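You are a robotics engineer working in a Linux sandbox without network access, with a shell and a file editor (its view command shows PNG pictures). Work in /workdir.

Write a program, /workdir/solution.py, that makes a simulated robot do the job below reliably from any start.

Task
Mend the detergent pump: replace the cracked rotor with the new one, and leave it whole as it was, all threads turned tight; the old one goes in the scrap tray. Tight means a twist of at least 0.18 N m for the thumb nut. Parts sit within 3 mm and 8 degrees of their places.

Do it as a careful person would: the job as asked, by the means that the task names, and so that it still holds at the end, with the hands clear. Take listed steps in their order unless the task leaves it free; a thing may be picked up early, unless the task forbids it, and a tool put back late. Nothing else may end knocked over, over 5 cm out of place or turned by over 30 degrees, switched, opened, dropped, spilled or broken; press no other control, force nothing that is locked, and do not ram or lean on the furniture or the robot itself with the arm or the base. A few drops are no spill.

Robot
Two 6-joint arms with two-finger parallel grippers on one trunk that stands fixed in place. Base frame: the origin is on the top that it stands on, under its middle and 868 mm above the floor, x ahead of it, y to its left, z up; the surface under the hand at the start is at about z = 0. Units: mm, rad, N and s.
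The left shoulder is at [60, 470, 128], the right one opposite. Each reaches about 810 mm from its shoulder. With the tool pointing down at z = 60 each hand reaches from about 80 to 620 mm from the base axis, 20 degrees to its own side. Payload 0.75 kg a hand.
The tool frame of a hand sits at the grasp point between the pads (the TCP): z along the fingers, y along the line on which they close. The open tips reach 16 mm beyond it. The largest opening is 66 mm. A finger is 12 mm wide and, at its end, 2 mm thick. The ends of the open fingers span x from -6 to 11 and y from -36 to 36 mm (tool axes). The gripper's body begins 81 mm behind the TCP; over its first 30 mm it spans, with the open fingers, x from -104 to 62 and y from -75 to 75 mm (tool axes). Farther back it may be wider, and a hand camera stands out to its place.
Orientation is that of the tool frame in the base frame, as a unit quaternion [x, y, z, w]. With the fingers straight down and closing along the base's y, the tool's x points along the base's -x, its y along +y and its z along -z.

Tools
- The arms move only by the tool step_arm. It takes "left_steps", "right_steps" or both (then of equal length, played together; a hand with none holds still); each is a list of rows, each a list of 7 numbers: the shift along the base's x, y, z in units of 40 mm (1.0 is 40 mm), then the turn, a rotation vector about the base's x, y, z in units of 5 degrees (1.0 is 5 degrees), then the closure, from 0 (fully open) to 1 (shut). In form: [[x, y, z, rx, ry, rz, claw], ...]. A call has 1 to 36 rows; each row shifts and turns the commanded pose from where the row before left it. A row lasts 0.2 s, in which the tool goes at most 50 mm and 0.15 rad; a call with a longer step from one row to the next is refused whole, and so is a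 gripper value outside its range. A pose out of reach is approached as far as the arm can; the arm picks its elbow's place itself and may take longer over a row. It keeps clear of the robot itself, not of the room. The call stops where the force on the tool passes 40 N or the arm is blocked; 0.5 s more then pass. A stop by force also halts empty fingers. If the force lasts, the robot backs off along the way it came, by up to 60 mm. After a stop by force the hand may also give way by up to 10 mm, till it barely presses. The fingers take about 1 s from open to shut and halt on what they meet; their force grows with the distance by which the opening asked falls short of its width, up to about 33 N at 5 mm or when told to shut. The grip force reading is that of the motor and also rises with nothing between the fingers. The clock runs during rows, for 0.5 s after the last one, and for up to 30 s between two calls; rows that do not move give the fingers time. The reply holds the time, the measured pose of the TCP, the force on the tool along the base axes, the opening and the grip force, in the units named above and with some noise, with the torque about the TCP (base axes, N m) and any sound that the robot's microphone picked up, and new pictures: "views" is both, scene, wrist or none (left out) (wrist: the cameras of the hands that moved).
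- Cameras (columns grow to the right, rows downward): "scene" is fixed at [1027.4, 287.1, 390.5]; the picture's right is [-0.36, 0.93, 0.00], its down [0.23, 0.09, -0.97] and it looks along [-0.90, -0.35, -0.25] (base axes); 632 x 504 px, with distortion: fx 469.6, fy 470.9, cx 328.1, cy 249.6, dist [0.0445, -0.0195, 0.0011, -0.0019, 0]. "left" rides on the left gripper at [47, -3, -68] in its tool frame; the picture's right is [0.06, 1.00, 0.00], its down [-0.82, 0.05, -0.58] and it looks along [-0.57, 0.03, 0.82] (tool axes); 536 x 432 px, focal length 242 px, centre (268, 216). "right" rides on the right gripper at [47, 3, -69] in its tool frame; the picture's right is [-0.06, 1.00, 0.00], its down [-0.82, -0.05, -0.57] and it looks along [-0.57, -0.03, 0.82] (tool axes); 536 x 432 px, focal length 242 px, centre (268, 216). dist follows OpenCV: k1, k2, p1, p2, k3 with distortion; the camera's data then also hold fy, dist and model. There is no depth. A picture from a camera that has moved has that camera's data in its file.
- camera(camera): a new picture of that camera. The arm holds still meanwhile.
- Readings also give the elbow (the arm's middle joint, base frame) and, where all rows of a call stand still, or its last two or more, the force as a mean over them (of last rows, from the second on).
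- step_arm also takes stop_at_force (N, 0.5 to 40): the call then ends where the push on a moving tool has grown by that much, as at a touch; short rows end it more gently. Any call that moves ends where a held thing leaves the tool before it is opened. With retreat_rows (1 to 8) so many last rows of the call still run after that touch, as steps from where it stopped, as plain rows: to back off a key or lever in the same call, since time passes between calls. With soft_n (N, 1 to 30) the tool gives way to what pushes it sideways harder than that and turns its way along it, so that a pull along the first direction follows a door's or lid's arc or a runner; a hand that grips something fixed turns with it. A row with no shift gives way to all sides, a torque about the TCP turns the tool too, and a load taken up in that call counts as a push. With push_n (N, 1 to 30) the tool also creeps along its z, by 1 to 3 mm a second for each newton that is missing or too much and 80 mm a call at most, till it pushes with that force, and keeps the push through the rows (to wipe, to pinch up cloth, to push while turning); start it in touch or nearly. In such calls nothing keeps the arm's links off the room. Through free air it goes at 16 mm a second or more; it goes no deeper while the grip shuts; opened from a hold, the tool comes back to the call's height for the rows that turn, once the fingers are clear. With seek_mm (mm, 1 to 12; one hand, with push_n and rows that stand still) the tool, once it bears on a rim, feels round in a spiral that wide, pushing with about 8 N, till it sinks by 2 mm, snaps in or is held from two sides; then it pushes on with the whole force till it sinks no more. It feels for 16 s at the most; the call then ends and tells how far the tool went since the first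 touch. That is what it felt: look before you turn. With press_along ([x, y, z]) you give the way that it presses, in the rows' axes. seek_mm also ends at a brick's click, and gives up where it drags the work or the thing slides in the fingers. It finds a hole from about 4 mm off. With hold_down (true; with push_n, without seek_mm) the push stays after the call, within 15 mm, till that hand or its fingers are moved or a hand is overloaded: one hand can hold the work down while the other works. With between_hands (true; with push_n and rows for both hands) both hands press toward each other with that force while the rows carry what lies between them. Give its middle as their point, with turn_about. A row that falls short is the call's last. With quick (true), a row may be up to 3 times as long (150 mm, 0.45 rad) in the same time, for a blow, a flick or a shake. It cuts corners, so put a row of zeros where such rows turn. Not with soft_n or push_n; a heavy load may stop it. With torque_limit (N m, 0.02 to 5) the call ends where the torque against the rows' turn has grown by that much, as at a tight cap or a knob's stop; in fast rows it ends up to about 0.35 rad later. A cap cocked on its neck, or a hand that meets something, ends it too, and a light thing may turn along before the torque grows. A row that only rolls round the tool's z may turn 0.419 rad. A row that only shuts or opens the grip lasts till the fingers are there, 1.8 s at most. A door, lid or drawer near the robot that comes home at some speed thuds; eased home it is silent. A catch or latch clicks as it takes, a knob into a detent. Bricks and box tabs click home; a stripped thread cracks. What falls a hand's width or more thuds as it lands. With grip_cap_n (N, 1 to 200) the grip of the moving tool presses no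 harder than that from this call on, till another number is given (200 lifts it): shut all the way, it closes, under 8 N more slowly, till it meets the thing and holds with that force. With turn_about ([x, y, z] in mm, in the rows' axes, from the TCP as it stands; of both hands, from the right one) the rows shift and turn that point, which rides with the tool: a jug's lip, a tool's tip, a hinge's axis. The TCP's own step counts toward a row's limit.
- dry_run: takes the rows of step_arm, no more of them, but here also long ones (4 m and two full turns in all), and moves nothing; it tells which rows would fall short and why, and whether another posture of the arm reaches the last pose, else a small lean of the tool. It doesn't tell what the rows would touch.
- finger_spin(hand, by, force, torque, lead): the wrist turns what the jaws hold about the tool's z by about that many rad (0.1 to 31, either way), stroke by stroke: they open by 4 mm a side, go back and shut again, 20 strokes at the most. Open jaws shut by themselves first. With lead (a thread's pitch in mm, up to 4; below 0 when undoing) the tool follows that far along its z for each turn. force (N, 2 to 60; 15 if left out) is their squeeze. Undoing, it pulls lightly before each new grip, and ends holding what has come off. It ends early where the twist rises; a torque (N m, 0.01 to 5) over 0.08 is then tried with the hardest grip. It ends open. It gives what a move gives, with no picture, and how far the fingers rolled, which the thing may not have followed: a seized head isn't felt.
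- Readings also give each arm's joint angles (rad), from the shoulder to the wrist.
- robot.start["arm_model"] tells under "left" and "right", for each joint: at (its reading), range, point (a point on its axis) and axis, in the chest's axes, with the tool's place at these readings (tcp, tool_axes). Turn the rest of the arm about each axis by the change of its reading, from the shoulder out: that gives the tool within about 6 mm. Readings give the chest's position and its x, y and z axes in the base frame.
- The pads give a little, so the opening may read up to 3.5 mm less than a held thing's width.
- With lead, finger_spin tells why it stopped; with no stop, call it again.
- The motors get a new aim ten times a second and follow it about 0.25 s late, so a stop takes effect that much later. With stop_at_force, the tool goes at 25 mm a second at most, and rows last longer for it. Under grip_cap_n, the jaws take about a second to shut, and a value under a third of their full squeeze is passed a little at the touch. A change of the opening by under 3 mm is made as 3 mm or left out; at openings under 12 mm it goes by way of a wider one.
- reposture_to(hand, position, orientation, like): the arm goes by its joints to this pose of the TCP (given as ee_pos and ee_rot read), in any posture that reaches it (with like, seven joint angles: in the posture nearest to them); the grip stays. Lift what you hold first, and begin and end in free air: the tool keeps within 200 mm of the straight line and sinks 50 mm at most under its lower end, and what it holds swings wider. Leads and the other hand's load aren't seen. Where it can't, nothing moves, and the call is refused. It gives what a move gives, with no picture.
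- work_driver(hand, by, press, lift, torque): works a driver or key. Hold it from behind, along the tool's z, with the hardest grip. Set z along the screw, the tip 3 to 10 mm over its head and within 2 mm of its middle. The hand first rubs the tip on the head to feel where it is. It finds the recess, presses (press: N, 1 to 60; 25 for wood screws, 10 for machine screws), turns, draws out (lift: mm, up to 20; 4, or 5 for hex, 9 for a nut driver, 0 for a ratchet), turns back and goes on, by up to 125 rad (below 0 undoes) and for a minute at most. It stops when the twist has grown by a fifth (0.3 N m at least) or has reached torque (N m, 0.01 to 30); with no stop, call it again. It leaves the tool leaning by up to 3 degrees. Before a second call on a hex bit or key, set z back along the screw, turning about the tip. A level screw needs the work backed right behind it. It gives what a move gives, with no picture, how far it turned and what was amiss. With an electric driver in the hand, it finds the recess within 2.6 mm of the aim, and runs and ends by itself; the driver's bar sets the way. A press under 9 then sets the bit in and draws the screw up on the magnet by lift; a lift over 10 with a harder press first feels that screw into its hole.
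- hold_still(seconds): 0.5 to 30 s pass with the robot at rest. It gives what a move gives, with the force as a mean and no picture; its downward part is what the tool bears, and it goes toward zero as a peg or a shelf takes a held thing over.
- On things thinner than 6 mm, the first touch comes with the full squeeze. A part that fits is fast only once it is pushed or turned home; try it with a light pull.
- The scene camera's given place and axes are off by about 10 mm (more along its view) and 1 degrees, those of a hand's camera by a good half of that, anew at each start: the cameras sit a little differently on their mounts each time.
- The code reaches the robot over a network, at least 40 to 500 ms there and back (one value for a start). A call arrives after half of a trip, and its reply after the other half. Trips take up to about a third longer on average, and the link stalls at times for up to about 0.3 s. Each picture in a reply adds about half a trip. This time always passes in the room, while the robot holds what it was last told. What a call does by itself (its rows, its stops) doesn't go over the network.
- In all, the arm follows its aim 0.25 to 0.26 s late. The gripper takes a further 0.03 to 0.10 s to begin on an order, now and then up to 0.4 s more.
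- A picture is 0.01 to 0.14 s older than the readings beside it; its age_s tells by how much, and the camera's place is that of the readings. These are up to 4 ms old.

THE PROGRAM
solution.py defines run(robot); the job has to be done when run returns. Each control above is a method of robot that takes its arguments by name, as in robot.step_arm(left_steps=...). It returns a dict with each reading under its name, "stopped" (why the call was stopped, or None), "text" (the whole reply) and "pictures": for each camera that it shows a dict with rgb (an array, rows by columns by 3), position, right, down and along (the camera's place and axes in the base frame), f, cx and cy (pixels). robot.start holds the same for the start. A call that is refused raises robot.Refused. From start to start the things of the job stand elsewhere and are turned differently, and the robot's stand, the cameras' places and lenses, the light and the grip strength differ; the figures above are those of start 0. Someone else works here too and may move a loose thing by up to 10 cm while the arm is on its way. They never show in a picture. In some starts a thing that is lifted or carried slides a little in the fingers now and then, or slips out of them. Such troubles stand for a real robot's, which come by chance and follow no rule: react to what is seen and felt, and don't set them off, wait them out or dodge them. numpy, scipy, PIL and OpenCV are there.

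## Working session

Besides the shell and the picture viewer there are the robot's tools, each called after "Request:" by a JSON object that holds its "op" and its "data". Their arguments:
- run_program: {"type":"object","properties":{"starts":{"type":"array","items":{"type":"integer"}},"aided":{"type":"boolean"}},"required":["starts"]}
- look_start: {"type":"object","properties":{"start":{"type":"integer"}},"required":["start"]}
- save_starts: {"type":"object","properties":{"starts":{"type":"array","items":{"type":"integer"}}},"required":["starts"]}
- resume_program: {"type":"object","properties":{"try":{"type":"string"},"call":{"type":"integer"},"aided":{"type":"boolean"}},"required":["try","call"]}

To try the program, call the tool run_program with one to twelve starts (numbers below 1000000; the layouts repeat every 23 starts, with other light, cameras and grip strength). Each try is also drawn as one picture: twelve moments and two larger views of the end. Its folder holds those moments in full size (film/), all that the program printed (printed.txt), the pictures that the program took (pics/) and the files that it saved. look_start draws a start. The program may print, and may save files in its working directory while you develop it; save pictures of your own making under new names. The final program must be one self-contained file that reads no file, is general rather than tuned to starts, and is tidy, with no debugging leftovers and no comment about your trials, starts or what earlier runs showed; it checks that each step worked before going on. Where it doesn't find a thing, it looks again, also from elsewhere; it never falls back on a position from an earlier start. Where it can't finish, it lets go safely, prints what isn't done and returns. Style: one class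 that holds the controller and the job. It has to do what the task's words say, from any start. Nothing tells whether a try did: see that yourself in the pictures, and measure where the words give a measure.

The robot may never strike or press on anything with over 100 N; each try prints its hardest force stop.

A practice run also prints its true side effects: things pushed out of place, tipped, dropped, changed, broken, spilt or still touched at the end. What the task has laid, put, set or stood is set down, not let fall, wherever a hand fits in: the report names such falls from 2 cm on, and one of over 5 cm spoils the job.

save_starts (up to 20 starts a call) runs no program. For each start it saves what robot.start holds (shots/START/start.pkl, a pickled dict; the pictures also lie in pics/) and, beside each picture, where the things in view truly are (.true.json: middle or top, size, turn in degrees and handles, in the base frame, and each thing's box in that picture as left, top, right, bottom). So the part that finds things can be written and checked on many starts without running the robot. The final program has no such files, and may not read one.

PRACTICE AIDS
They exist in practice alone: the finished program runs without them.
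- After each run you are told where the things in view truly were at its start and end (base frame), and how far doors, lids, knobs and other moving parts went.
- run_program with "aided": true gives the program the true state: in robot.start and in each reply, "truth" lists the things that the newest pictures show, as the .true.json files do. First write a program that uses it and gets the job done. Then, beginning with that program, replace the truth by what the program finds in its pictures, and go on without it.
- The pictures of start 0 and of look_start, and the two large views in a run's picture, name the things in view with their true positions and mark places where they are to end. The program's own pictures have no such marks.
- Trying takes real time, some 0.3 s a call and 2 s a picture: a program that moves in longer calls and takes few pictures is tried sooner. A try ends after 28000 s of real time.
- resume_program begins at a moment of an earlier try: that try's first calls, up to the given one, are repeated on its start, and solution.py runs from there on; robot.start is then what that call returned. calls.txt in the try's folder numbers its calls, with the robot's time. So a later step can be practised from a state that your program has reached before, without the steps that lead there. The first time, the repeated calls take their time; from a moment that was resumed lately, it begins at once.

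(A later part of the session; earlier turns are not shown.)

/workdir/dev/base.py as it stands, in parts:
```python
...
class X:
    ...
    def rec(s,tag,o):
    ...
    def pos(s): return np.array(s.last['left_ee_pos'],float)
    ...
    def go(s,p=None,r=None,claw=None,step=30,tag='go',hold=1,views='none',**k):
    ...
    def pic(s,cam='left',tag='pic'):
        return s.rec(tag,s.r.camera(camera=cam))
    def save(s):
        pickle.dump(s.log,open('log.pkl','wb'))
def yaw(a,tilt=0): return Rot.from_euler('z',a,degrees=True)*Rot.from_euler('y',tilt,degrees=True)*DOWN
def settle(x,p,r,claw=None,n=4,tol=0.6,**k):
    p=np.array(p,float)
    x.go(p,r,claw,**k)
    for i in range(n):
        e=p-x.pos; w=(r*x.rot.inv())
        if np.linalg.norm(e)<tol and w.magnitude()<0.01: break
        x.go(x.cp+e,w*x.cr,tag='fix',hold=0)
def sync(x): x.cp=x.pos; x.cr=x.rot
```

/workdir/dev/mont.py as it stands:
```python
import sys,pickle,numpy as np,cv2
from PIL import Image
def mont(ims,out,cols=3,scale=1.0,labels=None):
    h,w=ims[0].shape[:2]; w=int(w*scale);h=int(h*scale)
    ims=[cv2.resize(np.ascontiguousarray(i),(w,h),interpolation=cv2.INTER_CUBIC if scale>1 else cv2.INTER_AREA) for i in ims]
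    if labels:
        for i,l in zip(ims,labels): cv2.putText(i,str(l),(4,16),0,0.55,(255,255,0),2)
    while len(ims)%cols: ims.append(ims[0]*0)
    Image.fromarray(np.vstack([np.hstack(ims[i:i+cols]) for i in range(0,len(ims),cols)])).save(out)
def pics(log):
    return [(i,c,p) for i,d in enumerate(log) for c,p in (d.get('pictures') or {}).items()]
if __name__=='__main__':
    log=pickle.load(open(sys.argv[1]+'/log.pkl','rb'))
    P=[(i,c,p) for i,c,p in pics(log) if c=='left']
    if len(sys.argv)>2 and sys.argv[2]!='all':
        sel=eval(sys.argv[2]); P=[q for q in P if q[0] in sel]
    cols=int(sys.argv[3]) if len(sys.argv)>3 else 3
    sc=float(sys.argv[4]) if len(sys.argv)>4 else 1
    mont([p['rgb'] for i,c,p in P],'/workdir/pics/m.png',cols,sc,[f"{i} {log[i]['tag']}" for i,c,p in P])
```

View /workdir/pics/m.png

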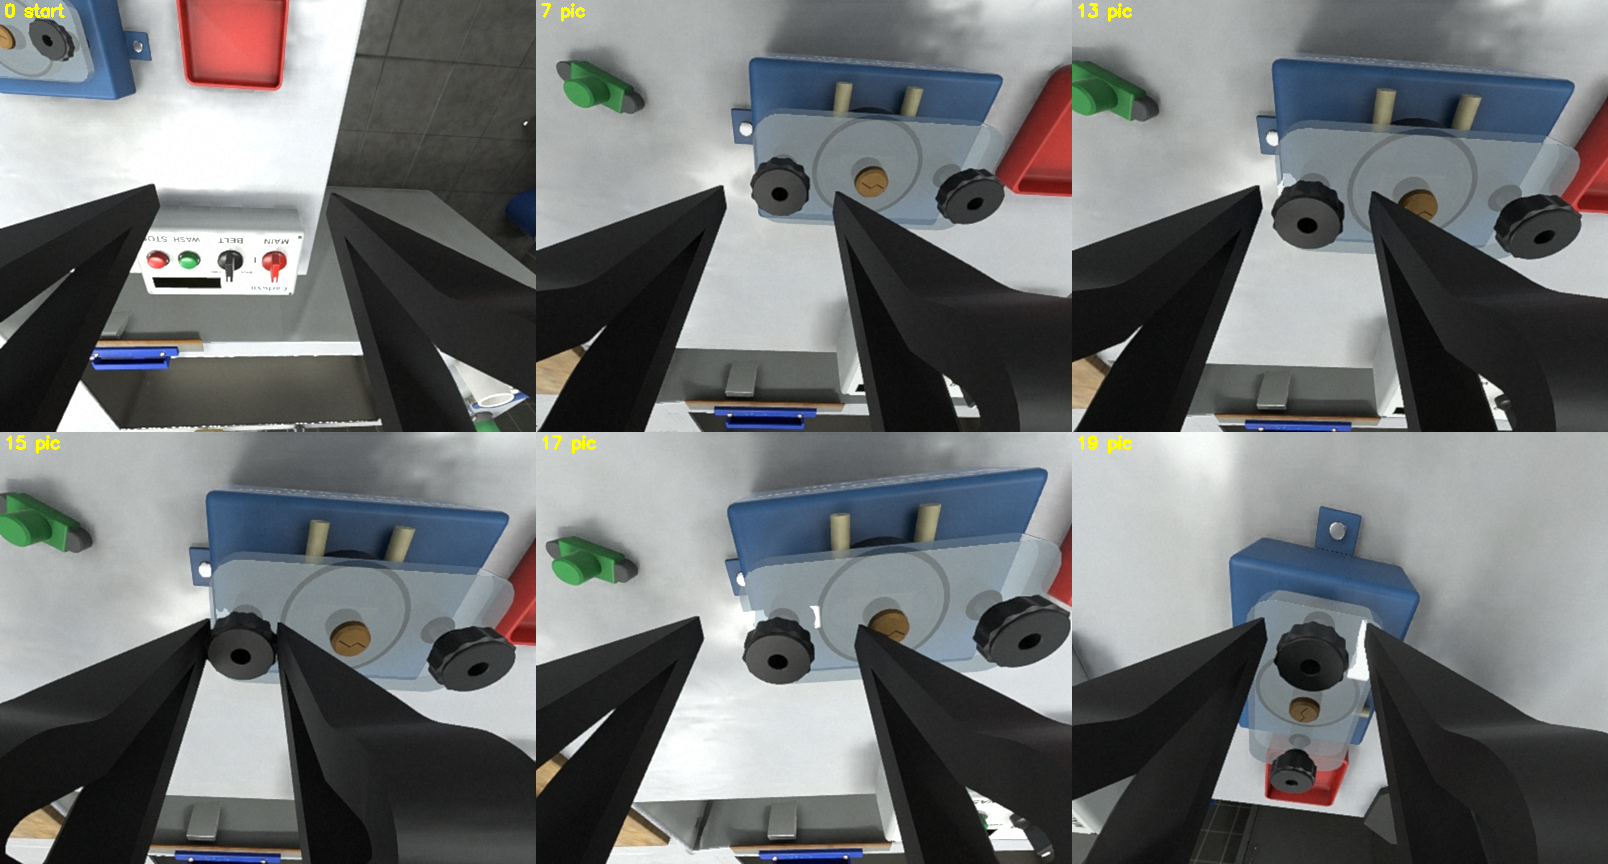

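```bash
cd /workdir; cat > dev/kin.py <<'E'
import numpy as np,pickle
from scipy.spatial.transform import Rotation as Rot
J6=[0,1,3,4,5,6]
class Kin:
    def __init__(s,start):
        m=start['arm_model']['left']; s.at=np.array(m['at'])[J6]; s.pt=np.array(m['point'])[J6]+start['chest position']; s.ax=np.array(m['axis'])[J6]
        s.ax/=np.linalg.norm(s.ax,axis=1,keepdims=True)
        s.tcp=np.array(m['tcp'])+start['chest position']; s.R=Rot.from_matrix(np.array(m['tool_axes']).T).as_matrix()
    def fk(s,q):
        R=np.eye(3);t=np.zeros(3);A=[];P=[]
        for a,p,d in zip(s.ax,s.pt,q-s.at):
            A.append(R@a);P.append(R@p+t); r=Rot.from_rotvec(a*d).as_matrix(); t=t+R@(p-r@p); R=R@r
        p=R@s.tcp+t; A=np.array(A)
        return p,R@s.R,np.vstack([np.cross(A,p-np.array(P)).T,A.T])
    def ik(s,p,R,q):
        q=np.array(q,float)
        for i in range(6):
            p0,R0,J=s.fk(q); q=q+np.linalg.solve(J,np.r_[p-p0,Rot.from_matrix(R@R0.T).as_rotvec()])
        return q
if __name__=='__main__':
    np.set_printoptions(precision=1,suppress=True,linewidth=200,sign=' ')
    for r in('004','005'):
        L=pickle.load(open(f'runs/{r}_start4/log.pkl','rb')); K=Kin(L[0]); q0=None
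        for i,d in enumerate(L):
            if 'left_ee_pos' not in d or d['tag']=='spin': continue
            q=np.array(d['left_joint angles'])[J6]; p,R,J=K.fk(q)
            qm=K.ik(d['left_ee_pos'],Rot.from_quat(d['left_ee_rot']).as_matrix(),q); qc=K.ik(d['cp'],Rot.from_quat(d['cr']).as_matrix(),q)
            print(i,'fkerr',p-d['left_ee_pos'],'move',np.round(1000*(qm-(q0 if q0 is not None else qm))).astype(int),'cmd-q',1000*(qc-qm)); q0=qm
E
python3 dev/kin.py
```

```text
0 fkerr [ 0.2  0.1  0.1] move [ 0  0  0  0  0  0] cmd-q [ 0.  0.  0.  0.  0.  0.]
1 fkerr [ 0.4 -0.1 -0.1] move [ 631  186 -197   -6    3  624] cmd-q [-3.2  1.4 -5.9  7.5 -7.5  3.3]
3 fkerr [ 0.3 -0.1  0.3] move [-232  309 -168  208  135 -209] cmd-q [ -6.4  12.1 -30.2   8.9  10.8  -8.9]
5 fkerr [-0.1 -0.3  0.4] move [ 220 -262  463 -205 -477  200] cmd-q [ 8.7 -9.9 -3.4  5.   1.6 11.3]
7 fkerr [-0.  -0.7 -0. ] move [   3   25   73   -3 -116    7] cmd-q [ 5.6  3.5  3.1  8.2 -0.1  4.4]
9 fkerr [ 0.1 -0.1 -0.4] move [  75   96 -104    2   25   72] cmd-q [  5.7   9.1 -18.2   5.9  -1.8   7.6]
11 fkerr [ 0.5 -0.1 -0.2] move [-147 -183  213    0  -33 -147] cmd-q [-13.8  -7.4   3.9   6.1  -5.1 -12.2]
13 fkerr [ 0.1 -0.2 -0.2] move [ -12   -5    4   10   -2 -793] cmd-q [-1.7 -2.  -0.4 -4.5 -2.4 -3.9]
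15 fkerr [ 0.1 -0.1  0.1] move [  77   93 -100    9   13 -708] cmd-q [ 12.7   2.4 -10.2 -13.9  -3.3  11. ]
17 fkerr [-0.2 -0.   0.2] move [  3 -23 -78   1 115   0] cmd-q [  9.8 -12.7 -11.9 -14.5  -0.4  11.1]
19 fkerr [-0.  -0.3  0.3] move [    2     0   -14    -3    20 -1215] cmd-q [  8.3 -12.7   2.  -11.7 -21.3   4.6]
21 fkerr [-0. -0.  0.] move [   7   -5    4  -20  -20 2792] cmd-q [ 0.8 -7.3 -2.6  9.4 -0.9  4.2]
23 fkerr [-0.2 -0.1 -0.1] move [   4    4   -7   -2   23 1573] cmd-q [ -3.3 -11.3   4.9  11.8 -24.7   2.1]
25 fkerr [ 0.2 -0.2 -0. ] move [  258   399  -523    -3   111 -1295] cmd-q [  3.   -3.9 -14.5  14.8   0.9  -9.2]
27 fkerr [-0.1 -0.3  0.4] move [   2   78  168    2 -262   -2] cmd-q [ 1.1  1.6 -0.9 12.6 -2.  -7.9]
29 fkerr [ 0.  -0.4  0.7] move [    0     0    10    16   -13 -1230] cmd-q [  1.3   1.7 -11.2  -3.8  11.5   0.9]
31 fkerr [ 0.2  0.3  0.5] move [   1  -61 -170  -12  266 1224] cmd-q [  0.  -20.6 -22.6   9.    9.8  -1.5]
33 fkerr [-0.3 -0.2 -0.1] move [ 1 -1 -3 -2  3  1] cmd-q [ -0.8 -20.1 -19.7  10.8   7.2  -2.5]
0 fkerr [ 0.2  0.1  0.1] move [ 0  0  0  0  0  0] cmd-q [ 0.  0.  0.  0.  0.  0.]
1 fkerr [ 0.1  0.  -0.2] move [ 693  291   17    6 -347  696] cmd-q [  3.2  12.1 -21.6   7.8  -3.1   4.9]
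2 fkerr [-0.3 -0.2 -0.1] move [   1   33   67   -1 -119    1] cmd-q [  1.7  14.6 -10.1   9.7   1.3   1.9]
3 fkerr [ 0.  -0.  -0.4] move [ 0 13  0  7 -1  6] cmd-q [  3.3  15.7 -20.1  12.9   4.1  -1.8]
4 fkerr [-0.   0.4 -0.3] move [  1   8 -10   3   9   0] cmd-q [  3.6   8.7 -19.9  13.3  -1.9  -5.8]
5 fkerr [-0.  -0.1 -0.2] move [ 4 -1 -1  0 -6  0] cmd-q [ -0.1   2.5 -18.9  13.5  -2.2  -9.8]
6 fkerr [-0.1  0.1 -0.4] move [-1 -1  0  1 -1 -3] cmd-q [ -3.3  -3.2 -18.   12.5  -1.5 -10.7]
8 fkerr [-0.1 -0.2 -0.1] move [  0   9  47 -13 -67   0] cmd-q [-2.9 14.3 -3.1 12.  -4.2 -2.4]
9 fkerr [ 0.  -0.3  0.1] move [-1 19  0 10 -7 -1] cmd-q [-5.  10.  -6.3 14.  -1.1 -3.6]
10 fkerr [ 0.  -0.1  0.1] move [ 1  2  0  3  5  2] cmd-q [-7.9  3.3 -8.8 13.2 -3.1 -6.3]
11 fkerr [ 0.1 -0.   0.1] move [-5  0  0  3  0 -2] cmd-q [ -6.2  -3.1 -11.7   9.3  -4.7  -7. ]
12 fkerr [-0.  -0.1 -0.4] move [ 0 -1 -3 -1 -1  0] cmd-q [ -4.5  -8.4 -11.2   6.4  -5.1  -8.1]
14 fkerr [ 0.3 -0.5  0.4] move [ 0  0 -1  3 -6 -1] cmd-q [-4.9 -8.2 -9.7  2.9  0.9 -6.9]
```

```bash
cd /workdir; cat > dev/e3.py <<'E'
def run(robot):
    x=X(robot); x.claw=1
    print(robot.start.keys())
    try:
        for i in range(5):
            o=x.rec('spin',robot.finger_spin(hand='left',by=-31,lead=-1.0,force=20)); x.pic()
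            if o['left_width']<30: break
        sync(x)
        x.go(x.cp+(0,0,25)); x.pic()
        x.go(r=yaw(0)); x.pic()
        x.go(x.cp+(0,30,20)); x.pic()
        x.pic('scene')
    finally: x.save()
E
cat dev/base.py dev/e3.py > solution.py
```

```text
(no output)
```

Request:
{"op": "resume_program", "data": {"try": "005_start4", "call": 18, "aided": true}}

```text
start 4: the program ran to its end; ended at 301 s after 13 calls; force stops 0; side effects: none; picture: runs/006_start4/film.png
truly, at the start (base frame, mm): new rotor middle [250.0, 60.0, 14.0], turned -118.0 degrees; pump cover middle [270.0, 220.0, 69.0], turned -90.0 degrees; thumb nut middle [270.0, 262.0, 82.0], turned -90.0 degrees; thumb nut middle [270.0, 178.0, 82.0], turned -90.0 degrees; cracked rotor middle [270.0, 220.0, 64.0], turned -90.0 degrees; scrap tray top [260.0, 390.0, 4.0], turned -90.0 degrees; scrap tray middle [260.0, 390.0, 13.0], turned -90.0 degrees; belt switch middle [509.0, 385.0, 73.0], turned to 0.0 degrees (shut 0.0, open 50.0); large wooden board middle [554.0, -413.0, 6.0], turned -90.0 degrees; main switch middle [509.0, 446.0, 73.0], turned to 0.0 degrees (shut 0.0, open 90.0); green wash button middle [509.0, 329.0, 68.0], slid to -0.0 (shut 0.0, open 4.0); red stop button middle [509.0, 287.0, 68.0], slid to -0.0 (shut 0.0, open 4.0); fork middle [540.0, -271.0, 25.0], turned 68.0 degrees; fork middle [591.0, -252.0, 22.0], turned 144.0 degrees
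truly, at the end (base frame, mm): new rotor middle [250.0, 60.0, 14.0], turned -118.0 degrees; pump cover middle [270.0, 220.0, 69.0], turned -90.0 degrees; thumb nut middle [270.0, 262.0, 82.0], turned -90.0 degrees; thumb nut middle [301.0, 132.0, 8.0], turned -20.0 degrees; cracked rotor middle [270.0, 220.0, 64.0], turned -90.0 degrees; scrap tray top [260.0, 390.0, 4.0], turned -90.0 degrees; scrap tray middle [260.0, 390.0, 13.0], turned -90.0 degrees; large wooden board middle [554.0, -413.0, 6.0], turned -90.0 degrees; red stop button middle [509.0, 287.0, 68.0], slid to -0.0 (shut 0.0, open 4.0); green wash button middle [509.0, 329.0, 68.0], slid to -0.0 (shut 0.0, open 4.0); fork middle [540.0, -271.0, 25.0], turned 68.0 degrees; fork middle [591.0, -252.0, 22.0], turned 144.0 degrees; main switch middle [509.0, 446.0, 73.0], turned to 0.0 degrees (shut 0.0, open 90.0)
truly, parts that move: belt switch turns from 0 (shut) to 50 (open) degrees: 0 at the start, 0 to 0 on the way, 0 at the end; main switch turns from 0 (shut) to 90 (open) degrees: 0 at the start, 0 to 0 on the way, 0 at the end; green wash button slides from 0 (shut) to 4 (open) mm: -0 at the start, -0 to -0 on the way, -0 at the end; red stop button slides from 0 (shut) to 4 (open) mm: -0 at the start, -0 to -0 on the way, -0 at the end
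0 start t 143.3 cmd [267.1 176.7  93. ] pos [267.1, 176.7, 93.0] rerr [0. 0. 0.] F [0.0, -1.4, -0.2] T [0.03, 0.02, -0.01] w 38.3 0.0 stop None
     ['fingers rolled: -14.486', 'strokes: 6']
dict_keys(['stopped', 'text', 't', 'left_ee_pos', 'left_ee_rot', 'left_contact_force', 'left_mean force', 'left_ft_torque', 'left_width', 'left_finger_force', 'left_joint angles', 'left_elbow', 'right_ee_pos', 'right_ee_rot', 'right_contact_force', 'right_mean force', 'right_ft_torque', 'right_width', 'right_finger_force', 'right_joint angles', 'right_elbow', 'chest position', 'chest axes', 'fingers rolled', 'strokes', 'truth', 'pictures', 'arm_model'])
1 spin t 208.3 cmd [267.1 176.7  93. ] pos [267.0, 177.5, 93.2] rerr [ 0.5 -0.2 -2.3] F [-0.1, 1.7, 0.2] T [0.01, -0.01, 0.01] w 38.3 0.1 stop None
     ['fingers rolled: -12.566', 'strokes: 5']
3 spin t 272.6 cmd [267.1 176.7  93. ] pos [260.9, 180.8, 95.9] rerr [ 1.8  1.1 -4.7] F [0.0, -0.1, -2.0] T [0.0, 0.02, 0.02] w 38.5 0.1 stop None
     ['fingers rolled: -12.566', 'strokes: 5']
5 spin t 291.0 cmd [267.1 176.7  93. ] pos [265.3, 183.3, 95.6] rerr [ -3.5   5.  175.7] F [-0.3, 0.7, 0.5] T [-0.06, 0.02, -0.01] w 0.0 26.1 stop the grip shut on nothing
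     ['fingers rolled: 0.0', 'strokes: 0', 'stopped: the grip shut on nothing']
7 go t 293.2 cmd [265.3 183.3 120.6] pos [263.4, 186.1, 113.2] rerr [1.2 0.8 0. ] F [0.7, 1.0, -1.8] T [-0.03, -0.02, -0.04] w 0.0 25.9 stop None
     ["left joints allow a turn about the tool's z of: [2.443, -3.491]"]
9 go t 297.4 cmd [265.3 183.3 120.6] pos [263.6, 185.6, 118.1] rerr [ 1.5 -0.1 -0.6] F [-0.4, 2.4, -0.5] T [-0.02, 0.0, -0.04] w 0.0 25.6 stop None
     ["left joints allow a turn about the tool's z of: [4.014, -2.094]"]
11 go t 299.7 cmd [265.3 213.3 140.6] pos [264.7, 207.3, 137.3] rerr [ 1.4 -0.1 -0.3] F [1.3, -2.2, 0.9] T [0.0, -0.01, 0.0] w 0.0 25.9 stop None
     ["left joints allow a turn about the tool's z of: [3.84, -2.094]"]
```

```bash
cd /workdir; ls runs; R=$(ls -d runs/* | tail -1); cat $R/printed.txt | grep -v allow; python3 dev/mont.py $R all 3
```

```text
002_start1
004_start4
005_start4
006_start4
0 start t 143.3 cmd [267.1 176.7  93. ] pos [267.1, 176.7, 93.0] rerr [0. 0. 0.] F [0.0, -1.4, -0.2] T [0.03, 0.02, -0.01] w 38.3 0.0 stop None
     ['fingers rolled: -14.486', 'strokes: 6']
dict_keys(['stopped', 'text', 't', 'left_ee_pos', 'left_ee_rot', 'left_contact_force', 'left_mean force', 'left_ft_torque', 'left_width', 'left_finger_force', 'left_joint angles', 'left_elbow', 'right_ee_pos', 'right_ee_rot', 'right_contact_force', 'right_mean force', 'right_ft_torque', 'right_width', 'right_finger_force', 'right_joint angles', 'right_elbow', 'chest position', 'chest axes', 'fingers rolled', 'strokes', 'truth', 'pictures', 'arm_model'])
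1 spin t 208.3 cmd [267.1 176.7  93. ] pos [267.0, 177.5, 93.2] rerr [ 0.5 -0.2 -2.3] F [-0.1, 1.7, 0.2] T [0.01, -0.01, 0.01] w 38.3 0.1 stop None
     ['fingers rolled: -12.566', 'strokes: 5']
3 spin t 272.6 cmd [267.1 176.7  93. ] pos [260.9, 180.8, 95.9] rerr [ 1.8  1.1 -4.7] F [0.0, -0.1, -2.0] T [0.0, 0.02, 0.02] w 38.5 0.1 stop None
     ['fingers rolled: -12.566', 'strokes: 5']
5 spin t 291.0 cmd [267.1 176.7  93. ] pos [265.3, 183.3, 95.6] rerr [ -3.5   5.  175.7] F [-0.3, 0.7, 0.5] T [-0.06, 0.02, -0.01] w 0.0 26.1 stop the grip shut on nothing
     ['fingers rolled: 0.0', 'strokes: 0', 'stopped: the grip shut on nothing']
7 go t 293.2 cmd [265.3 183.3 120.6] pos [263.4, 186.1, 113.2] rerr [1.2 0.8 0. ] F [0.7, 1.0, -1.8] T [-0.03, -0.02, -0.04] w 0.0 25.9 stop None
9 go t 297.4 cmd [265.3 183.3 120.6] pos [263.6, 185.6, 118.1] rerr [ 1.5 -0.1 -0.6] F [-0.4, 2.4, -0.5] T [-0.02, 0.0, -0.04] w 0.0 25.6 stop None
11 go t 299.7 cmd [265.3 213.3 140.6] pos [264.7, 207.3, 137.3] rerr [ 1.4 -0.1 -0.3] F [1.3, -2.2, 0.9] T [0.0, -0.01, 0.0] w 0.0 25.9 stop None
```

View /workdir/pics/m.png

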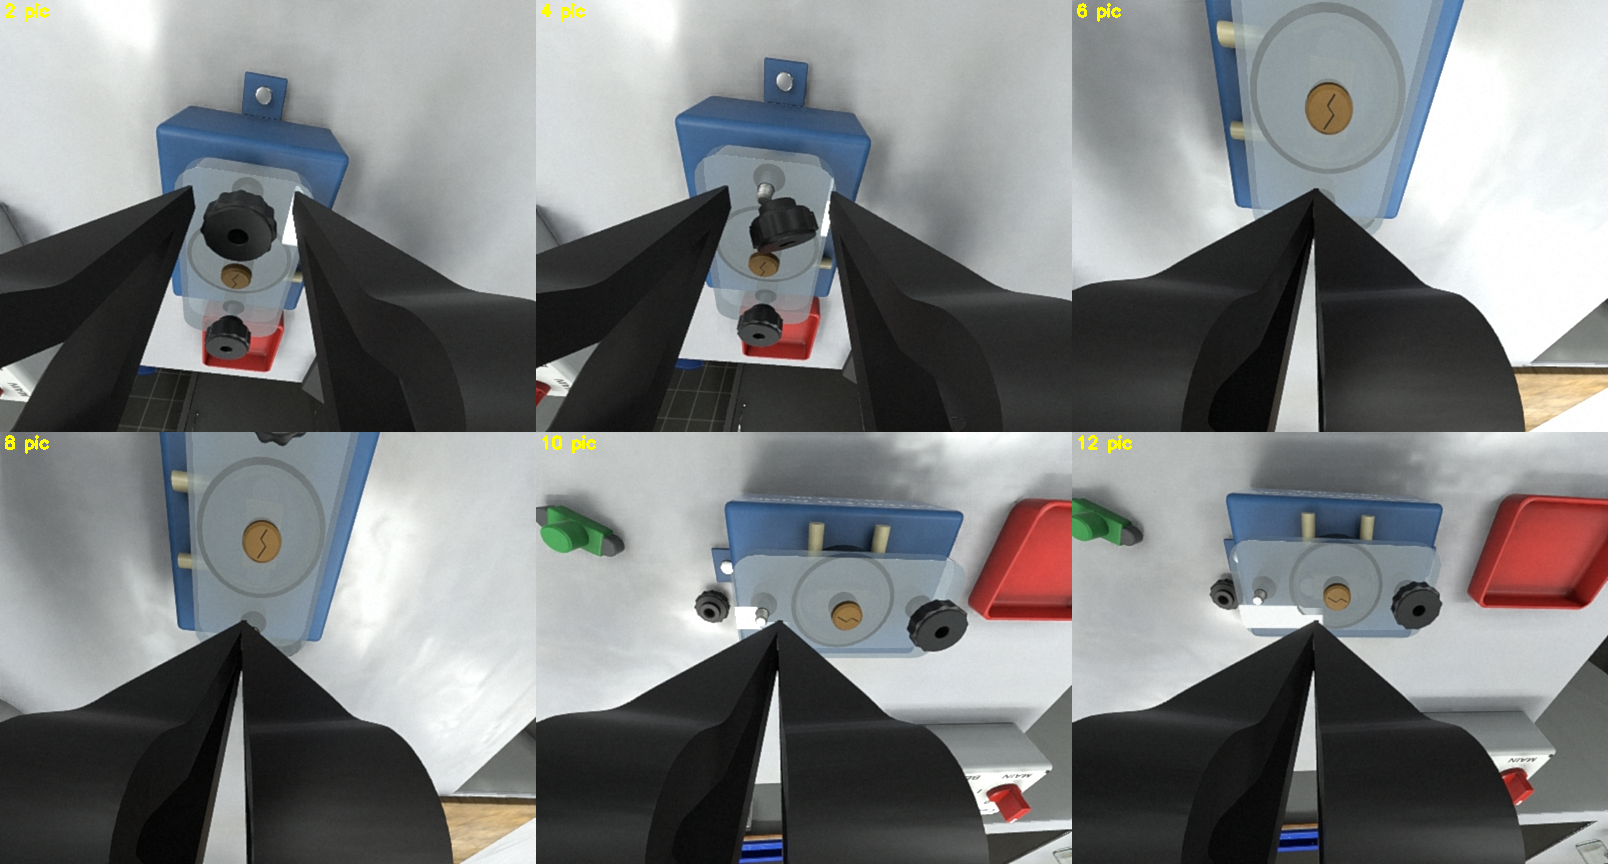

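```bash
cd /workdir; cat > dev/zoom.py <<'E'
import sys,pickle,numpy as np,cv2
sys.path.insert(0,'/workdir/dev')
from mont import mont
L=pickle.load(open(sys.argv[1]+'/log.pkl','rb')); ims=[];lab=[]
items=eval(sys.argv[2]); size=int(sys.argv[3]) if len(sys.argv)>3 else 480
for it in items:
    i,u,v,h=it[:4]; P=L[i]['pictures']; a=(P.get('left') or P['scene'])['rgb']
    a=np.pad(a,((200,200),(200,200),(0,0)))[200+v-h:200+v+h,200+u-h:200+u+h]
    a=(255*(a/255.)**0.75).astype(np.uint8)
    ims.append(cv2.resize(a,(size,size),interpolation=cv2.INTER_CUBIC)); lab.append(str(it))
mont(ims,'/workdir/pics/z.png',min(len(ims),max(1,1600//size)),1,lab)
E
python3 dev/zoom.py runs/006_start4 "[(4,240,205,55),(10,205,175,55),(12,175,162,40)]" 520
```

```text
(no output)
```

View /workdir/pics/z.png

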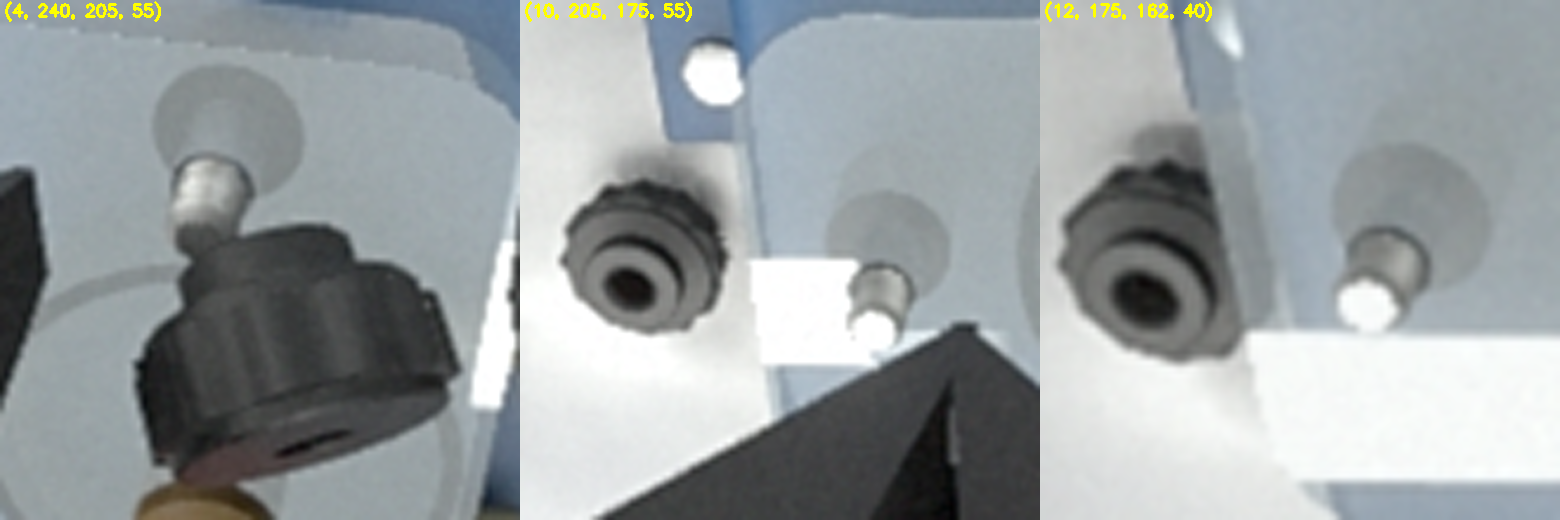

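```bash
cd /workdir; cat >> dev/base.py <<'E'
def roll(x,a,dz=0,claw=None,pre=[],post=[],tag='roll',**k):
    if claw is not None: x.claw=claw
    n=int(np.ceil(abs(a)/0.41)); ax=-x.cr.apply([0,0,1])
    rows=pre+[[0,0,dz/n/40]+list(np.degrees(ax*a/n)/5)+[x.claw]]*n+post
    rows=[[float(v) for v in r] for r in rows]
    x.cr=Rot.from_rotvec(ax*a)*x.cr; x.cp=x.cp+(0,0,dz)
    o=x.rec(tag,x.r.step_arm(left_steps=rows,**k)); print('      q7',o['left_joint angles'][6]); return o
def unscrew(x):
    op=1-36/66; tot=0
    for k in range(10):
        q7=x.last['left_joint angles'][6]
        roll(x,-2.85-q7,claw=op,pre=[[0]*6+[op]],post=[[0]*6+[op],[0]*6+[1]])
        q7=x.last['left_joint angles'][6]
        roll(x,2.85-q7,dz=0.9,claw=1); tot+=2.85-q7
        z=x.pos[2]
        x.go(x.cp+(0,0,14),tag='pull',hold=0); print('turns',tot/6.283,'rise',x.pos[2]-z)
        if k>=4: x.pic()
        if x.pos[2]-z>5: return
        x.go(x.cp-(0,0,14),tag='back',hold=0)
E
cat > dev/e4.py <<'E'
def run(robot):
    x=X(robot)
    try:
        E=np.array([0.75,-0.9,-1.7]); Q=Rot.from_rotvec([1.87,.53,-.45],degrees=True).inv()
        P=np.array([270,220,0.])-E; R0=Q*yaw(0)
        for s in(-1,1):
            x.go(P+(0,42*s,135),R0,claw=1-42/66,grip_cap_n=25)
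            x.go(P+(0,42*s,105),R0)
            settle(x,P+(0,42*s,94),R0,n=3); x.pic()
            unscrew(x)
            x.go(x.cp+(0,0,25)); q7=x.last['left_joint angles'][6]; roll(x,0.9-q7); x.go(r=R0); x.pic()
            T=P+(100,-60+50*s,0)
            x.go(T+(0,0,130)); x.go(T+(0,0,35)); x.pic()
            x.go(T+(0,0,5),stop_at_force=5,hold=0,tag='down'); x.pic()
            x.go(claw=1-40/66,hold=0); x.pic(); sync(x)
            x.go(x.cp+(0,0,40)); x.pic(); x.go(T+(0,0,135))
        R1=Q*yaw(-90)
        x.go(P+(0,0,130),R1,claw=0); x.pic()
        settle(x,P+(0,0,100),R1,n=3); x.pic()
        settle(x,P+(0,0,78),R1,n=3); x.pic()
        x.go(claw=1); x.pic()
        x.go(x.cp+(0,0,18)); x.pic()
        x.go(x.cp+(0,0,15)); x.pic()
        x.go(x.cp+(0,0,25)); x.pic()
        x.pic('scene')
    finally: x.save()
E
cat dev/base.py dev/e4.py > solution.py; cat > dev/last.sh <<'E'
cd /workdir; R=$(ls -d runs/* | tail -1); echo $R; grep -v allow $R/printed.txt
E
```

```text
(no output)
```

Request:
{"op": "run_program", "data": {"starts": [4], "aided": true}}

```text
start 4: the program ran to its end; ended at 292 s after 138 calls; force stops 0; side effects: none; picture: runs/007_start4/film.png
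truly, at the start (base frame, mm): new rotor middle [250.0, 60.0, 14.0], turned -118.0 degrees; pump cover middle [270.0, 220.0, 69.0], turned -90.0 degrees; thumb nut middle [270.0, 262.0, 82.0], turned -90.0 degrees; thumb nut middle [270.0, 178.0, 82.0], turned -90.0 degrees; cracked rotor middle [270.0, 220.0, 64.0], turned -90.0 degrees; scrap tray top [260.0, 390.0, 4.0], turned -90.0 degrees; scrap tray middle [260.0, 390.0, 13.0], turned -90.0 degrees; belt switch middle [509.0, 385.0, 73.0], turned to 0.0 degrees (shut 0.0, open 50.0); large wooden board middle [554.0, -413.0, 6.0], turned -90.0 degrees; main switch middle [509.0, 446.0, 73.0], turned to 0.0 degrees (shut 0.0, open 90.0); green wash button middle [509.0, 329.0, 68.0], slid to -0.0 (shut 0.0, open 4.0); red stop button middle [509.0, 287.0, 68.0], slid to -0.0 (shut 0.0, open 4.0); fork middle [540.0, -271.0, 25.0], turned 68.0 degrees; fork middle [591.0, -252.0, 22.0], turned 144.0 degrees
truly, at the end (base frame, mm): new rotor middle [250.0, 60.0, 14.0], turned -118.0 degrees; pump cover middle [270.0, 220.0, 69.0], turned -90.0 degrees; thumb nut middle [270.0, 262.0, 88.0], turned -137.0 degrees; thumb nut middle [372.0, 111.0, 8.0], turned -92.0 degrees; cracked rotor middle [270.0, 220.0, 64.0], turned -90.0 degrees; scrap tray middle [260.0, 390.0, 13.0], turned -90.0 degrees; red stop button middle [509.0, 287.0, 68.0], slid to -0.0 (shut 0.0, open 4.0); large wooden board middle [554.0, -413.0, 6.0], turned -90.0 degrees; green wash button middle [509.0, 329.0, 68.0], slid to -0.0 (shut 0.0, open 4.0); fork middle [540.0, -271.0, 25.0], turned 68.0 degrees; fork middle [591.0, -252.0, 22.0], turned 144.0 degrees
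truly, parts that move: belt switch turns from 0 (shut) to 50 (open) degrees: 0 at the start, 0 to 0 on the way, 0 at the end; main switch turns from 0 (shut) to 90 (open) degrees: 0 at the start, 0 to 0 on the way, 0 at the end; green wash button slides from 0 (shut) to 4 (open) mm: -0 at the start, -0 to -0 on the way, -0 at the end; red stop button slides from 0 (shut) to 4 (open) mm: -0 at the start, -0 to -0 on the way, -0 at the end
 None
     ["left joints allow a turn about the tool's z of: [2.269, -3.665]"]
122 fix t 273.6 cmd [263.8 221.2 101.7] pos [268.5, 221.3, 100.2] rerr [0.2 1.6 0.2] F [1.3, -1.2, -0.9] T [-0.04, 0.05, -0.02] w 66.1 0.1 stop None
     ["left joints allow a turn about the tool's z of: [2.269, -3.665]"]
123 fix t 274.7 cmd [264.5 220.8 103.2] pos [267.4, 222.4, 100.6] rerr [ 0.7  1.8 -0. ] F [1.7, -0.8, -0.5] T [-0.01, 0.01, -0.01] w 66.1 0.0 stop None
     ["left joints allow a turn about the tool's z of: [2.269, -3.665]"]
125 go t 277.0 cmd [269.2 220.9  79.7] pos [271.4, 221.0, 86.2] rerr [-0.3  0.6  0.2] F [0.4, -0.9, 0.9] T [0.05, 0.01, 0.0] w 66.1 0.1 stop None
     ["left joints allow a turn about the tool's z of: [2.269, -3.665]"]
126 fix t 278.2 cmd [267.1 220.8  73.2] pos [272.1, 222.2, 79.5] rerr [-0.6  1.   0.2] F [0.0, -0.1, 1.3] T [-0.02, 0.04, 0.0] w 66.1 0.1 stop None
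     ["left joints allow a turn about the tool's z of: [2.269, -3.665]"]
127 fix t 279.5 cmd [264.2 219.5  73.4] pos [269.5, 220.4, 78.3] rerr [-0.6  1.2  0.2] F [0.7, -0.3, 0.3] T [-0.02, 0.0, -0.05] w 66.1 0.1 stop None
     ["left joints allow a turn about the tool's z of: [2.269, -3.665]"]
128 fix t 280.7 cmd [264.  220.   74.8] pos [268.6, 221.0, 78.2] rerr [-0.2  1.2  0.5] F [0.2, -1.0, 0.8] T [-0.03, -0.01, -0.07] w 66.1 0.0 stop None
     ["left joints allow a turn about the tool's z of: [2.269, -3.665]"]
130 go t 283.6 cmd [264.  220.   74.8] pos [267.4, 220.6, 77.9] rerr [-0.1  1.1  0.3] F [0.3, -0.1, 5.3] T [0.14, 0.2, 0.01] w 56.0 22.9 stop None
     ["left joints allow a turn about the tool's z of: [2.269, -3.665]"]
132 go t 285.8 cmd [264.  220.   92.8] pos [266.9, 221.2, 84.7] rerr [0.3 1.6 0.5] F [5.8, -5.5, -13.3] T [-0.31, -0.07, -0.01] w 55.6 21.7 stop None
     ["left joints allow a turn about the tool's z of: [2.269, -3.665]"]
134 go t 288.0 cmd [264.  220.  107.8] pos [266.8, 221.9, 92.7] rerr [0.8 2.  0.1] F [9.1, -8.1, -25.5] T [-0.38, -0.17, -0.33] w 55.6 22.3 stop None
     ["left joints allow a turn about the tool's z of: [2.269, -3.665]"]
136 go t 290.2 cmd [264.  220.  132.8] pos [264.6, 223.4, 128.6] rerr [0.8 1.8 0.1] F [0.0, -0.1, -1.7] T [-0.04, 0.0, 0.0] w 41.6 0.0 stop stopped in row 2 (left hand): the held thing left the tool; the commanded pose is now the measured one
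     ["left joints allow a turn about the tool's z of: [2.269, -3.665]", 'stopped in row 2 (left hand): the held thing left the tool; the commanded pose is now the measured one']
```

```bash
cd /workdir; sh dev/last.sh | grep -v q7 | sed 's/rerr.*F /F /; s/stop None//' | awk 'NR<62 || /turns|down/'
```

```text
runs/007_start4
0 start t 0.0 cmd [317.6 406.  245.2] pos [317.6, 406.0, 245.2] F [0.5, -0.2, -0.4] T [0.02, 0.01, 0.0] w 66.1 0.0 
1 go t 2.9 cmd [269.2 178.9 136.7] pos [267.0, 186.4, 134.0] F [-1.2, 1.0, -0.9] T [0.01, 0.01, -0.04] w 41.9 0.0 
2 go t 4.2 cmd [269.2 178.9 106.7] pos [269.3, 183.0, 110.0] F [-0.1, -0.5, 1.6] T [0.04, 0.07, -0.02] w 41.9 0.1 
3 go t 5.6 cmd [269.2 178.9  95.7] pos [269.4, 182.8, 98.2] F [0.8, -0.2, 1.9] T [0.04, 0.02, -0.02] w 41.9 0.1 
4 fix t 6.9 cmd [269.1 175.   93.2] pos [267.8, 183.5, 91.4] F [-1.3, 2.6, 0.4] T [-0.02, 0.01, -0.05] w 41.9 0.0 
5 fix t 8.1 cmd [270.6 170.4  97.5] pos [268.9, 178.4, 94.3] F [-0.8, 2.0, -0.6] T [0.03, -0.03, -0.02] w 41.9 0.0 
6 fix t 9.3 cmd [270.9 170.9  98.9] pos [269.0, 177.6, 95.5] F [-0.7, 1.9, -0.4] T [0.0, 0.01, 0.03] w 41.9 0.1 
8 roll t 14.9 cmd [270.9 170.9  98.9] pos [268.2, 176.4, 96.3] F [-2.1, 4.0, 0.6] T [-0.22, 0.15, -0.07] w 24.8 22.4 
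9 roll t 18.8 cmd [270.9 170.9  99.8] pos [267.8, 176.4, 96.9] F [-1.9, 2.5, -2.1] T [0.05, 0.04, -0.05] w 24.8 22.5 
10 pull t 20.0 cmd [270.9 170.9 113.8] pos [267.4, 177.2, 100.0] F [2.2, -2.3, -20.1] T [-0.11, 0.01, 0.01] w 24.7 22.2 
turns 0.9089606875696323 rise 3.0999999999999943
11 back t 21.3 cmd [270.9 170.9  99.8] pos [267.4, 177.1, 99.9] F [-5.0, 7.2, 6.8] T [0.17, 0.17, -0.04] w 24.3 21.6 
12 roll t 26.7 cmd [270.9 170.9  99.8] pos [269.5, 175.6, 97.4] F [-0.8, 1.9, -0.5] T [0.04, -0.18, 0.06] w 24.8 22.4 
13 roll t 30.5 cmd [270.9 170.9 100.7] pos [268.5, 174.8, 98.2] F [0.1, -0.7, -2.0] T [0.04, -0.09, -0.1] w 24.7 22.0 
14 pull t 31.7 cmd [270.9 170.9 114.7] pos [268.2, 175.1, 102.1] F [2.2, -2.3, -17.6] T [-0.09, -0.06, -0.02] w 24.8 22.4 
turns 1.8172847365908007 rise 3.8999999999999915
15 back t 33.0 cmd [270.9 170.9 100.7] pos [268.1, 175.2, 102.4] F [-1.8, 4.8, 5.5] T [0.16, 0.16, -0.03] w 24.5 21.5 
16 roll t 38.4 cmd [270.9 170.9 100.7] pos [269.8, 175.4, 98.9] F [0.5, 1.9, 0.4] T [-0.19, 0.09, 0.03] w 24.5 22.3 
17 roll t 42.2 cmd [270.9 170.9 101.6] pos [268.2, 175.2, 99.6] F [-0.7, 1.5, -3.2] T [0.04, -0.1, -0.05] w 24.5 22.1 
18 pull t 43.4 cmd [270.9 170.9 115.6] pos [268.1, 175.9, 102.0] F [2.0, -1.2, -17.4] T [-0.08, -0.04, -0.04] w 24.7 22.6 
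turns 2.7251313067006206 rise 2.4000000000000057
19 back t 44.6 cmd [270.9 170.9 101.6] pos [268.0, 175.9, 102.1] F [-2.5, 6.0, 7.8] T [0.2, 0.22, 0.02] w 24.5 22.2 
20 roll t 50.3 cmd [270.9 170.9 101.6] pos [269.7, 175.4, 100.4] F [-1.4, 2.8, 0.3] T [0.03, -0.02, 0.01] w 24.5 22.8 
21 roll t 54.1 cmd [270.9 170.9 102.5] pos [268.3, 175.0, 101.1] F [0.6, 0.6, -3.5] T [-0.03, 0.05, -0.05] w 24.3 22.3 
22 pull t 55.2 cmd [270.9 170.9 116.5] pos [267.9, 175.7, 103.6] F [3.8, -2.5, -17.6] T [-0.11, -0.01, 0.01] w 24.7 23.2 
turns 3.633455355721789 rise 2.5
23 back t 56.5 cmd [270.9 170.9 102.5] pos [267.8, 175.8, 103.8] F [-4.0, 7.3, 9.4] T [0.19, 0.19, 0.0] w 24.3 22.2 
24 roll t 62.1 cmd [270.9 170.9 102.5] pos [269.1, 175.7, 102.0] F [-1.7, 2.2, 0.9] T [0.03, 0.09, -0.05] w 24.8 22.5 
25 roll t 66.1 cmd [270.9 170.9 103.4] pos [268.0, 175.2, 102.8] F [-0.8, 2.3, -1.3] T [-0.07, -0.03, -0.08] w 24.8 21.9 
26 pull t 67.5 cmd [270.9 170.9 117.4] pos [267.7, 176.1, 105.8] F [4.0, -2.4, -16.9] T [-0.2, -0.06, -0.06] w 24.8 22.1 
turns 4.5414610854687245 rise 3.0
28 back t 69.5 cmd [270.9 170.9 103.4] pos [267.7, 176.3, 106.1] F [-1.4, 4.1, 6.6] T [0.15, 0.18, -0.04] w 24.5 21.3 
29 roll t 75.1 cmd [270.9 170.9 103.4] pos [269.2, 175.8, 103.8] F [-1.7, 2.3, 0.0] T [0.16, 0.0, 0.01] w 24.5 22.8 
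30 roll t 79.0 cmd [270.9 170.9 104.3] pos [268.0, 175.4, 104.1] F [0.1, 0.4, -3.1] T [0.06, -0.13, -0.07] w 24.5 22.6 
31 pull t 80.4 cmd [270.9 170.9 118.3] pos [267.9, 176.3, 107.3] F [1.9, -1.4, -17.7] T [-0.12, -0.07, -0.03] w 24.5 22.5 
turns 5.450103453764124 rise 3.200000000000003
33 back t 82.3 cmd [270.9 170.9 104.3] pos [267.9, 176.3, 107.4] F [-4.7, 6.0, 8.8] T [0.18, 0.2, 0.01] w 24.3 22.3 
34 roll t 87.9 cmd [270.9 170.9 104.3] pos [270.0, 174.8, 104.8] F [0.1, 2.2, 0.6] T [-0.05, -0.09, 0.0] w 24.3 22.4 
35 roll t 91.7 cmd [270.9 170.9 105.2] pos [268.2, 174.3, 105.3] F [0.0, 0.5, -6.1] T [-0.06, -0.08, -0.01] w 24.3 23.3 
36 pull t 92.9 cmd [270.9 170.9 119.2] pos [268.0, 175.2, 108.4] F [3.3, -4.8, -17.2] T [-0.18, -0.11, -0.06] w 24.7 23.6 
turns 6.358427502785292 rise 3.1000000000000085
38 back t 94.9 cmd [270.9 170.9 105.2] pos [267.8, 175.4, 108.6] F [-1.3, 2.4, 6.3] T [0.09, 0.19, -0.04] w 24.3 22.4 
39 roll t 100.5 cmd [270.9 170.9 105.2] pos [269.5, 175.6, 105.2] F [-0.6, 2.6, 0.0] T [-0.18, 0.02, 0.03] w 25.0 23.0 
40 roll t 104.3 cmd [270.9 170.9 106.1] pos [268.1, 175.0, 107.5] F [-1.4, 2.1, -0.8] T [-0.01, 0.02, -0.02] w 25.0 22.9 
41 pull t 105.6 cmd [270.9 170.9 120.1] pos [268.7, 174.1, 116.8] F [-0.5, 1.0, -1.0] T [-0.03, -0.01, -0.05] w 25.0 22.6 
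turns 7.266751551806461 rise 9.299999999999997
43 go t 107.8 cmd [270.9 170.9 145.1] pos [269.5, 173.7, 137.5] F [-1.0, 0.0, -1.6] T [-0.03, 0.01, -0.01] w 25.0 22.5 
44 roll t 109.8 cmd [270.9 170.9 145.1] pos [271.1, 171.2, 144.4] F [0.9, -1.4, -0.1] T [-0.01, -0.03, 0.01] w 25.0 22.5 
45 go t 111.1 cmd [270.9 170.9 145.1] pos [271.6, 174.2, 144.5] F [-0.2, 0.5, -0.7] T [-0.09, 0.01, -0.02] w 25.0 22.4 
47 go t 113.9 cmd [369.2 110.9 131.7] pos [365.2, 114.3, 128.1] F [-3.2, 2.6, -0.6] T [0.0, -0.01, 0.05] w 25.0 22.9 
48 go t 115.9 cmd [369.2 110.9  36.7] pos [367.9, 110.9, 40.1] F [0.2, -0.6, 1.0] T [0.04, 0.03, 0.03] w 25.0 22.9 
50 down t 118.7 cmd [369.2 110.9   6.7] pos [368.7, 110.4, 25.9] F [0.7, -0.5, 0.5] T [-0.02, 0.01, 0.04] w 25.0 22.5 stop stopped in row 2 (left hand): the force on the tool changed by as much as was asked; the commanded pose now lies on the row's line, as far along as the tool got
52 go t 120.8 cmd [369.2 110.9   6.7] pos [367.4, 111.8, 26.1] F [-0.4, -0.3, -0.5] T [-0.01, -0.01, -0.02] w 40.0 0.0 
54 go t 123.2 cmd [367.4 111.8  66.1] pos [365.3, 114.9, 56.4] F [-0.3, 0.6, -1.1] T [0.0, -0.04, 0.03] w 40.0 0.1 
56 go t 125.8 cmd [369.2 110.9 136.7] pos [368.0, 112.6, 127.7] F [0.1, 0.5, -1.2] T [0.0, 0.0, 0.02] w 40.0 0.0 
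57 go t 128.4 cmd [269.2 262.9 136.7] pos [271.5, 262.0, 142.0] F [1.3, -2.1, 0.6] T [0.05, 0.01, 0.04] w 43.0 0.1 
58 go t 129.8 cmd [269.2 262.9 106.7] pos [270.6, 263.5, 116.0] F [0.6, -1.0, 1.7] T [0.01, 0.01, 0.0] w 43.0 0.1 
59 go t 131.2 cmd [269.2 262.9  95.7] pos [271.6, 262.3, 105.0] F [0.1, -0.2, 1.7] T [0.0, 0.02, 0.02] w 43.0 0.1 
60 fix t 132.5 cmd [266.9 263.5  86.4] pos [269.8, 262.0, 96.6] F [0.1, -0.2, 1.1] T [0.02, 0.02, 0.03] w 43.0 0.2 
61 fix t 133.6 cmd [266.3 264.4  85.5] pos [269.8, 264.2, 94.2] F [0.3, -1.5, 1.3] T [0.04, 0.03, -0.02] w 43.0 0.1 
turns 0.9011618653509469 rise 2.3999999999999915
turns 1.8069393601782588 rise 3.4000000000000057
turns 2.7144676110138466 rise 4.0
turns 3.622314181123667 rise 3.8000000000000114
turns 4.530956549419067 rise 4.3999999999999915
turns 5.4373706827948425 rise 2.9000000000000057
turns 6.345217252904662 rise 4.099999999999994
turns 7.252108865191786 rise 4.200000000000003
turns 8.159955435301606 rise 5.599999999999994
111 down t 257.8 cmd [369.2 210.9   6.7] pos [367.1, 211.4, 17.4] F [-0.3, 0.9, 0.6] T [-0.04, -0.03, 0.02] w 0.0 0.0 stop stopped in row 2 (left hand): the force on the tool changed by as much as was asked; the commanded pose now lies on the row's line, as far along as the tool got
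```

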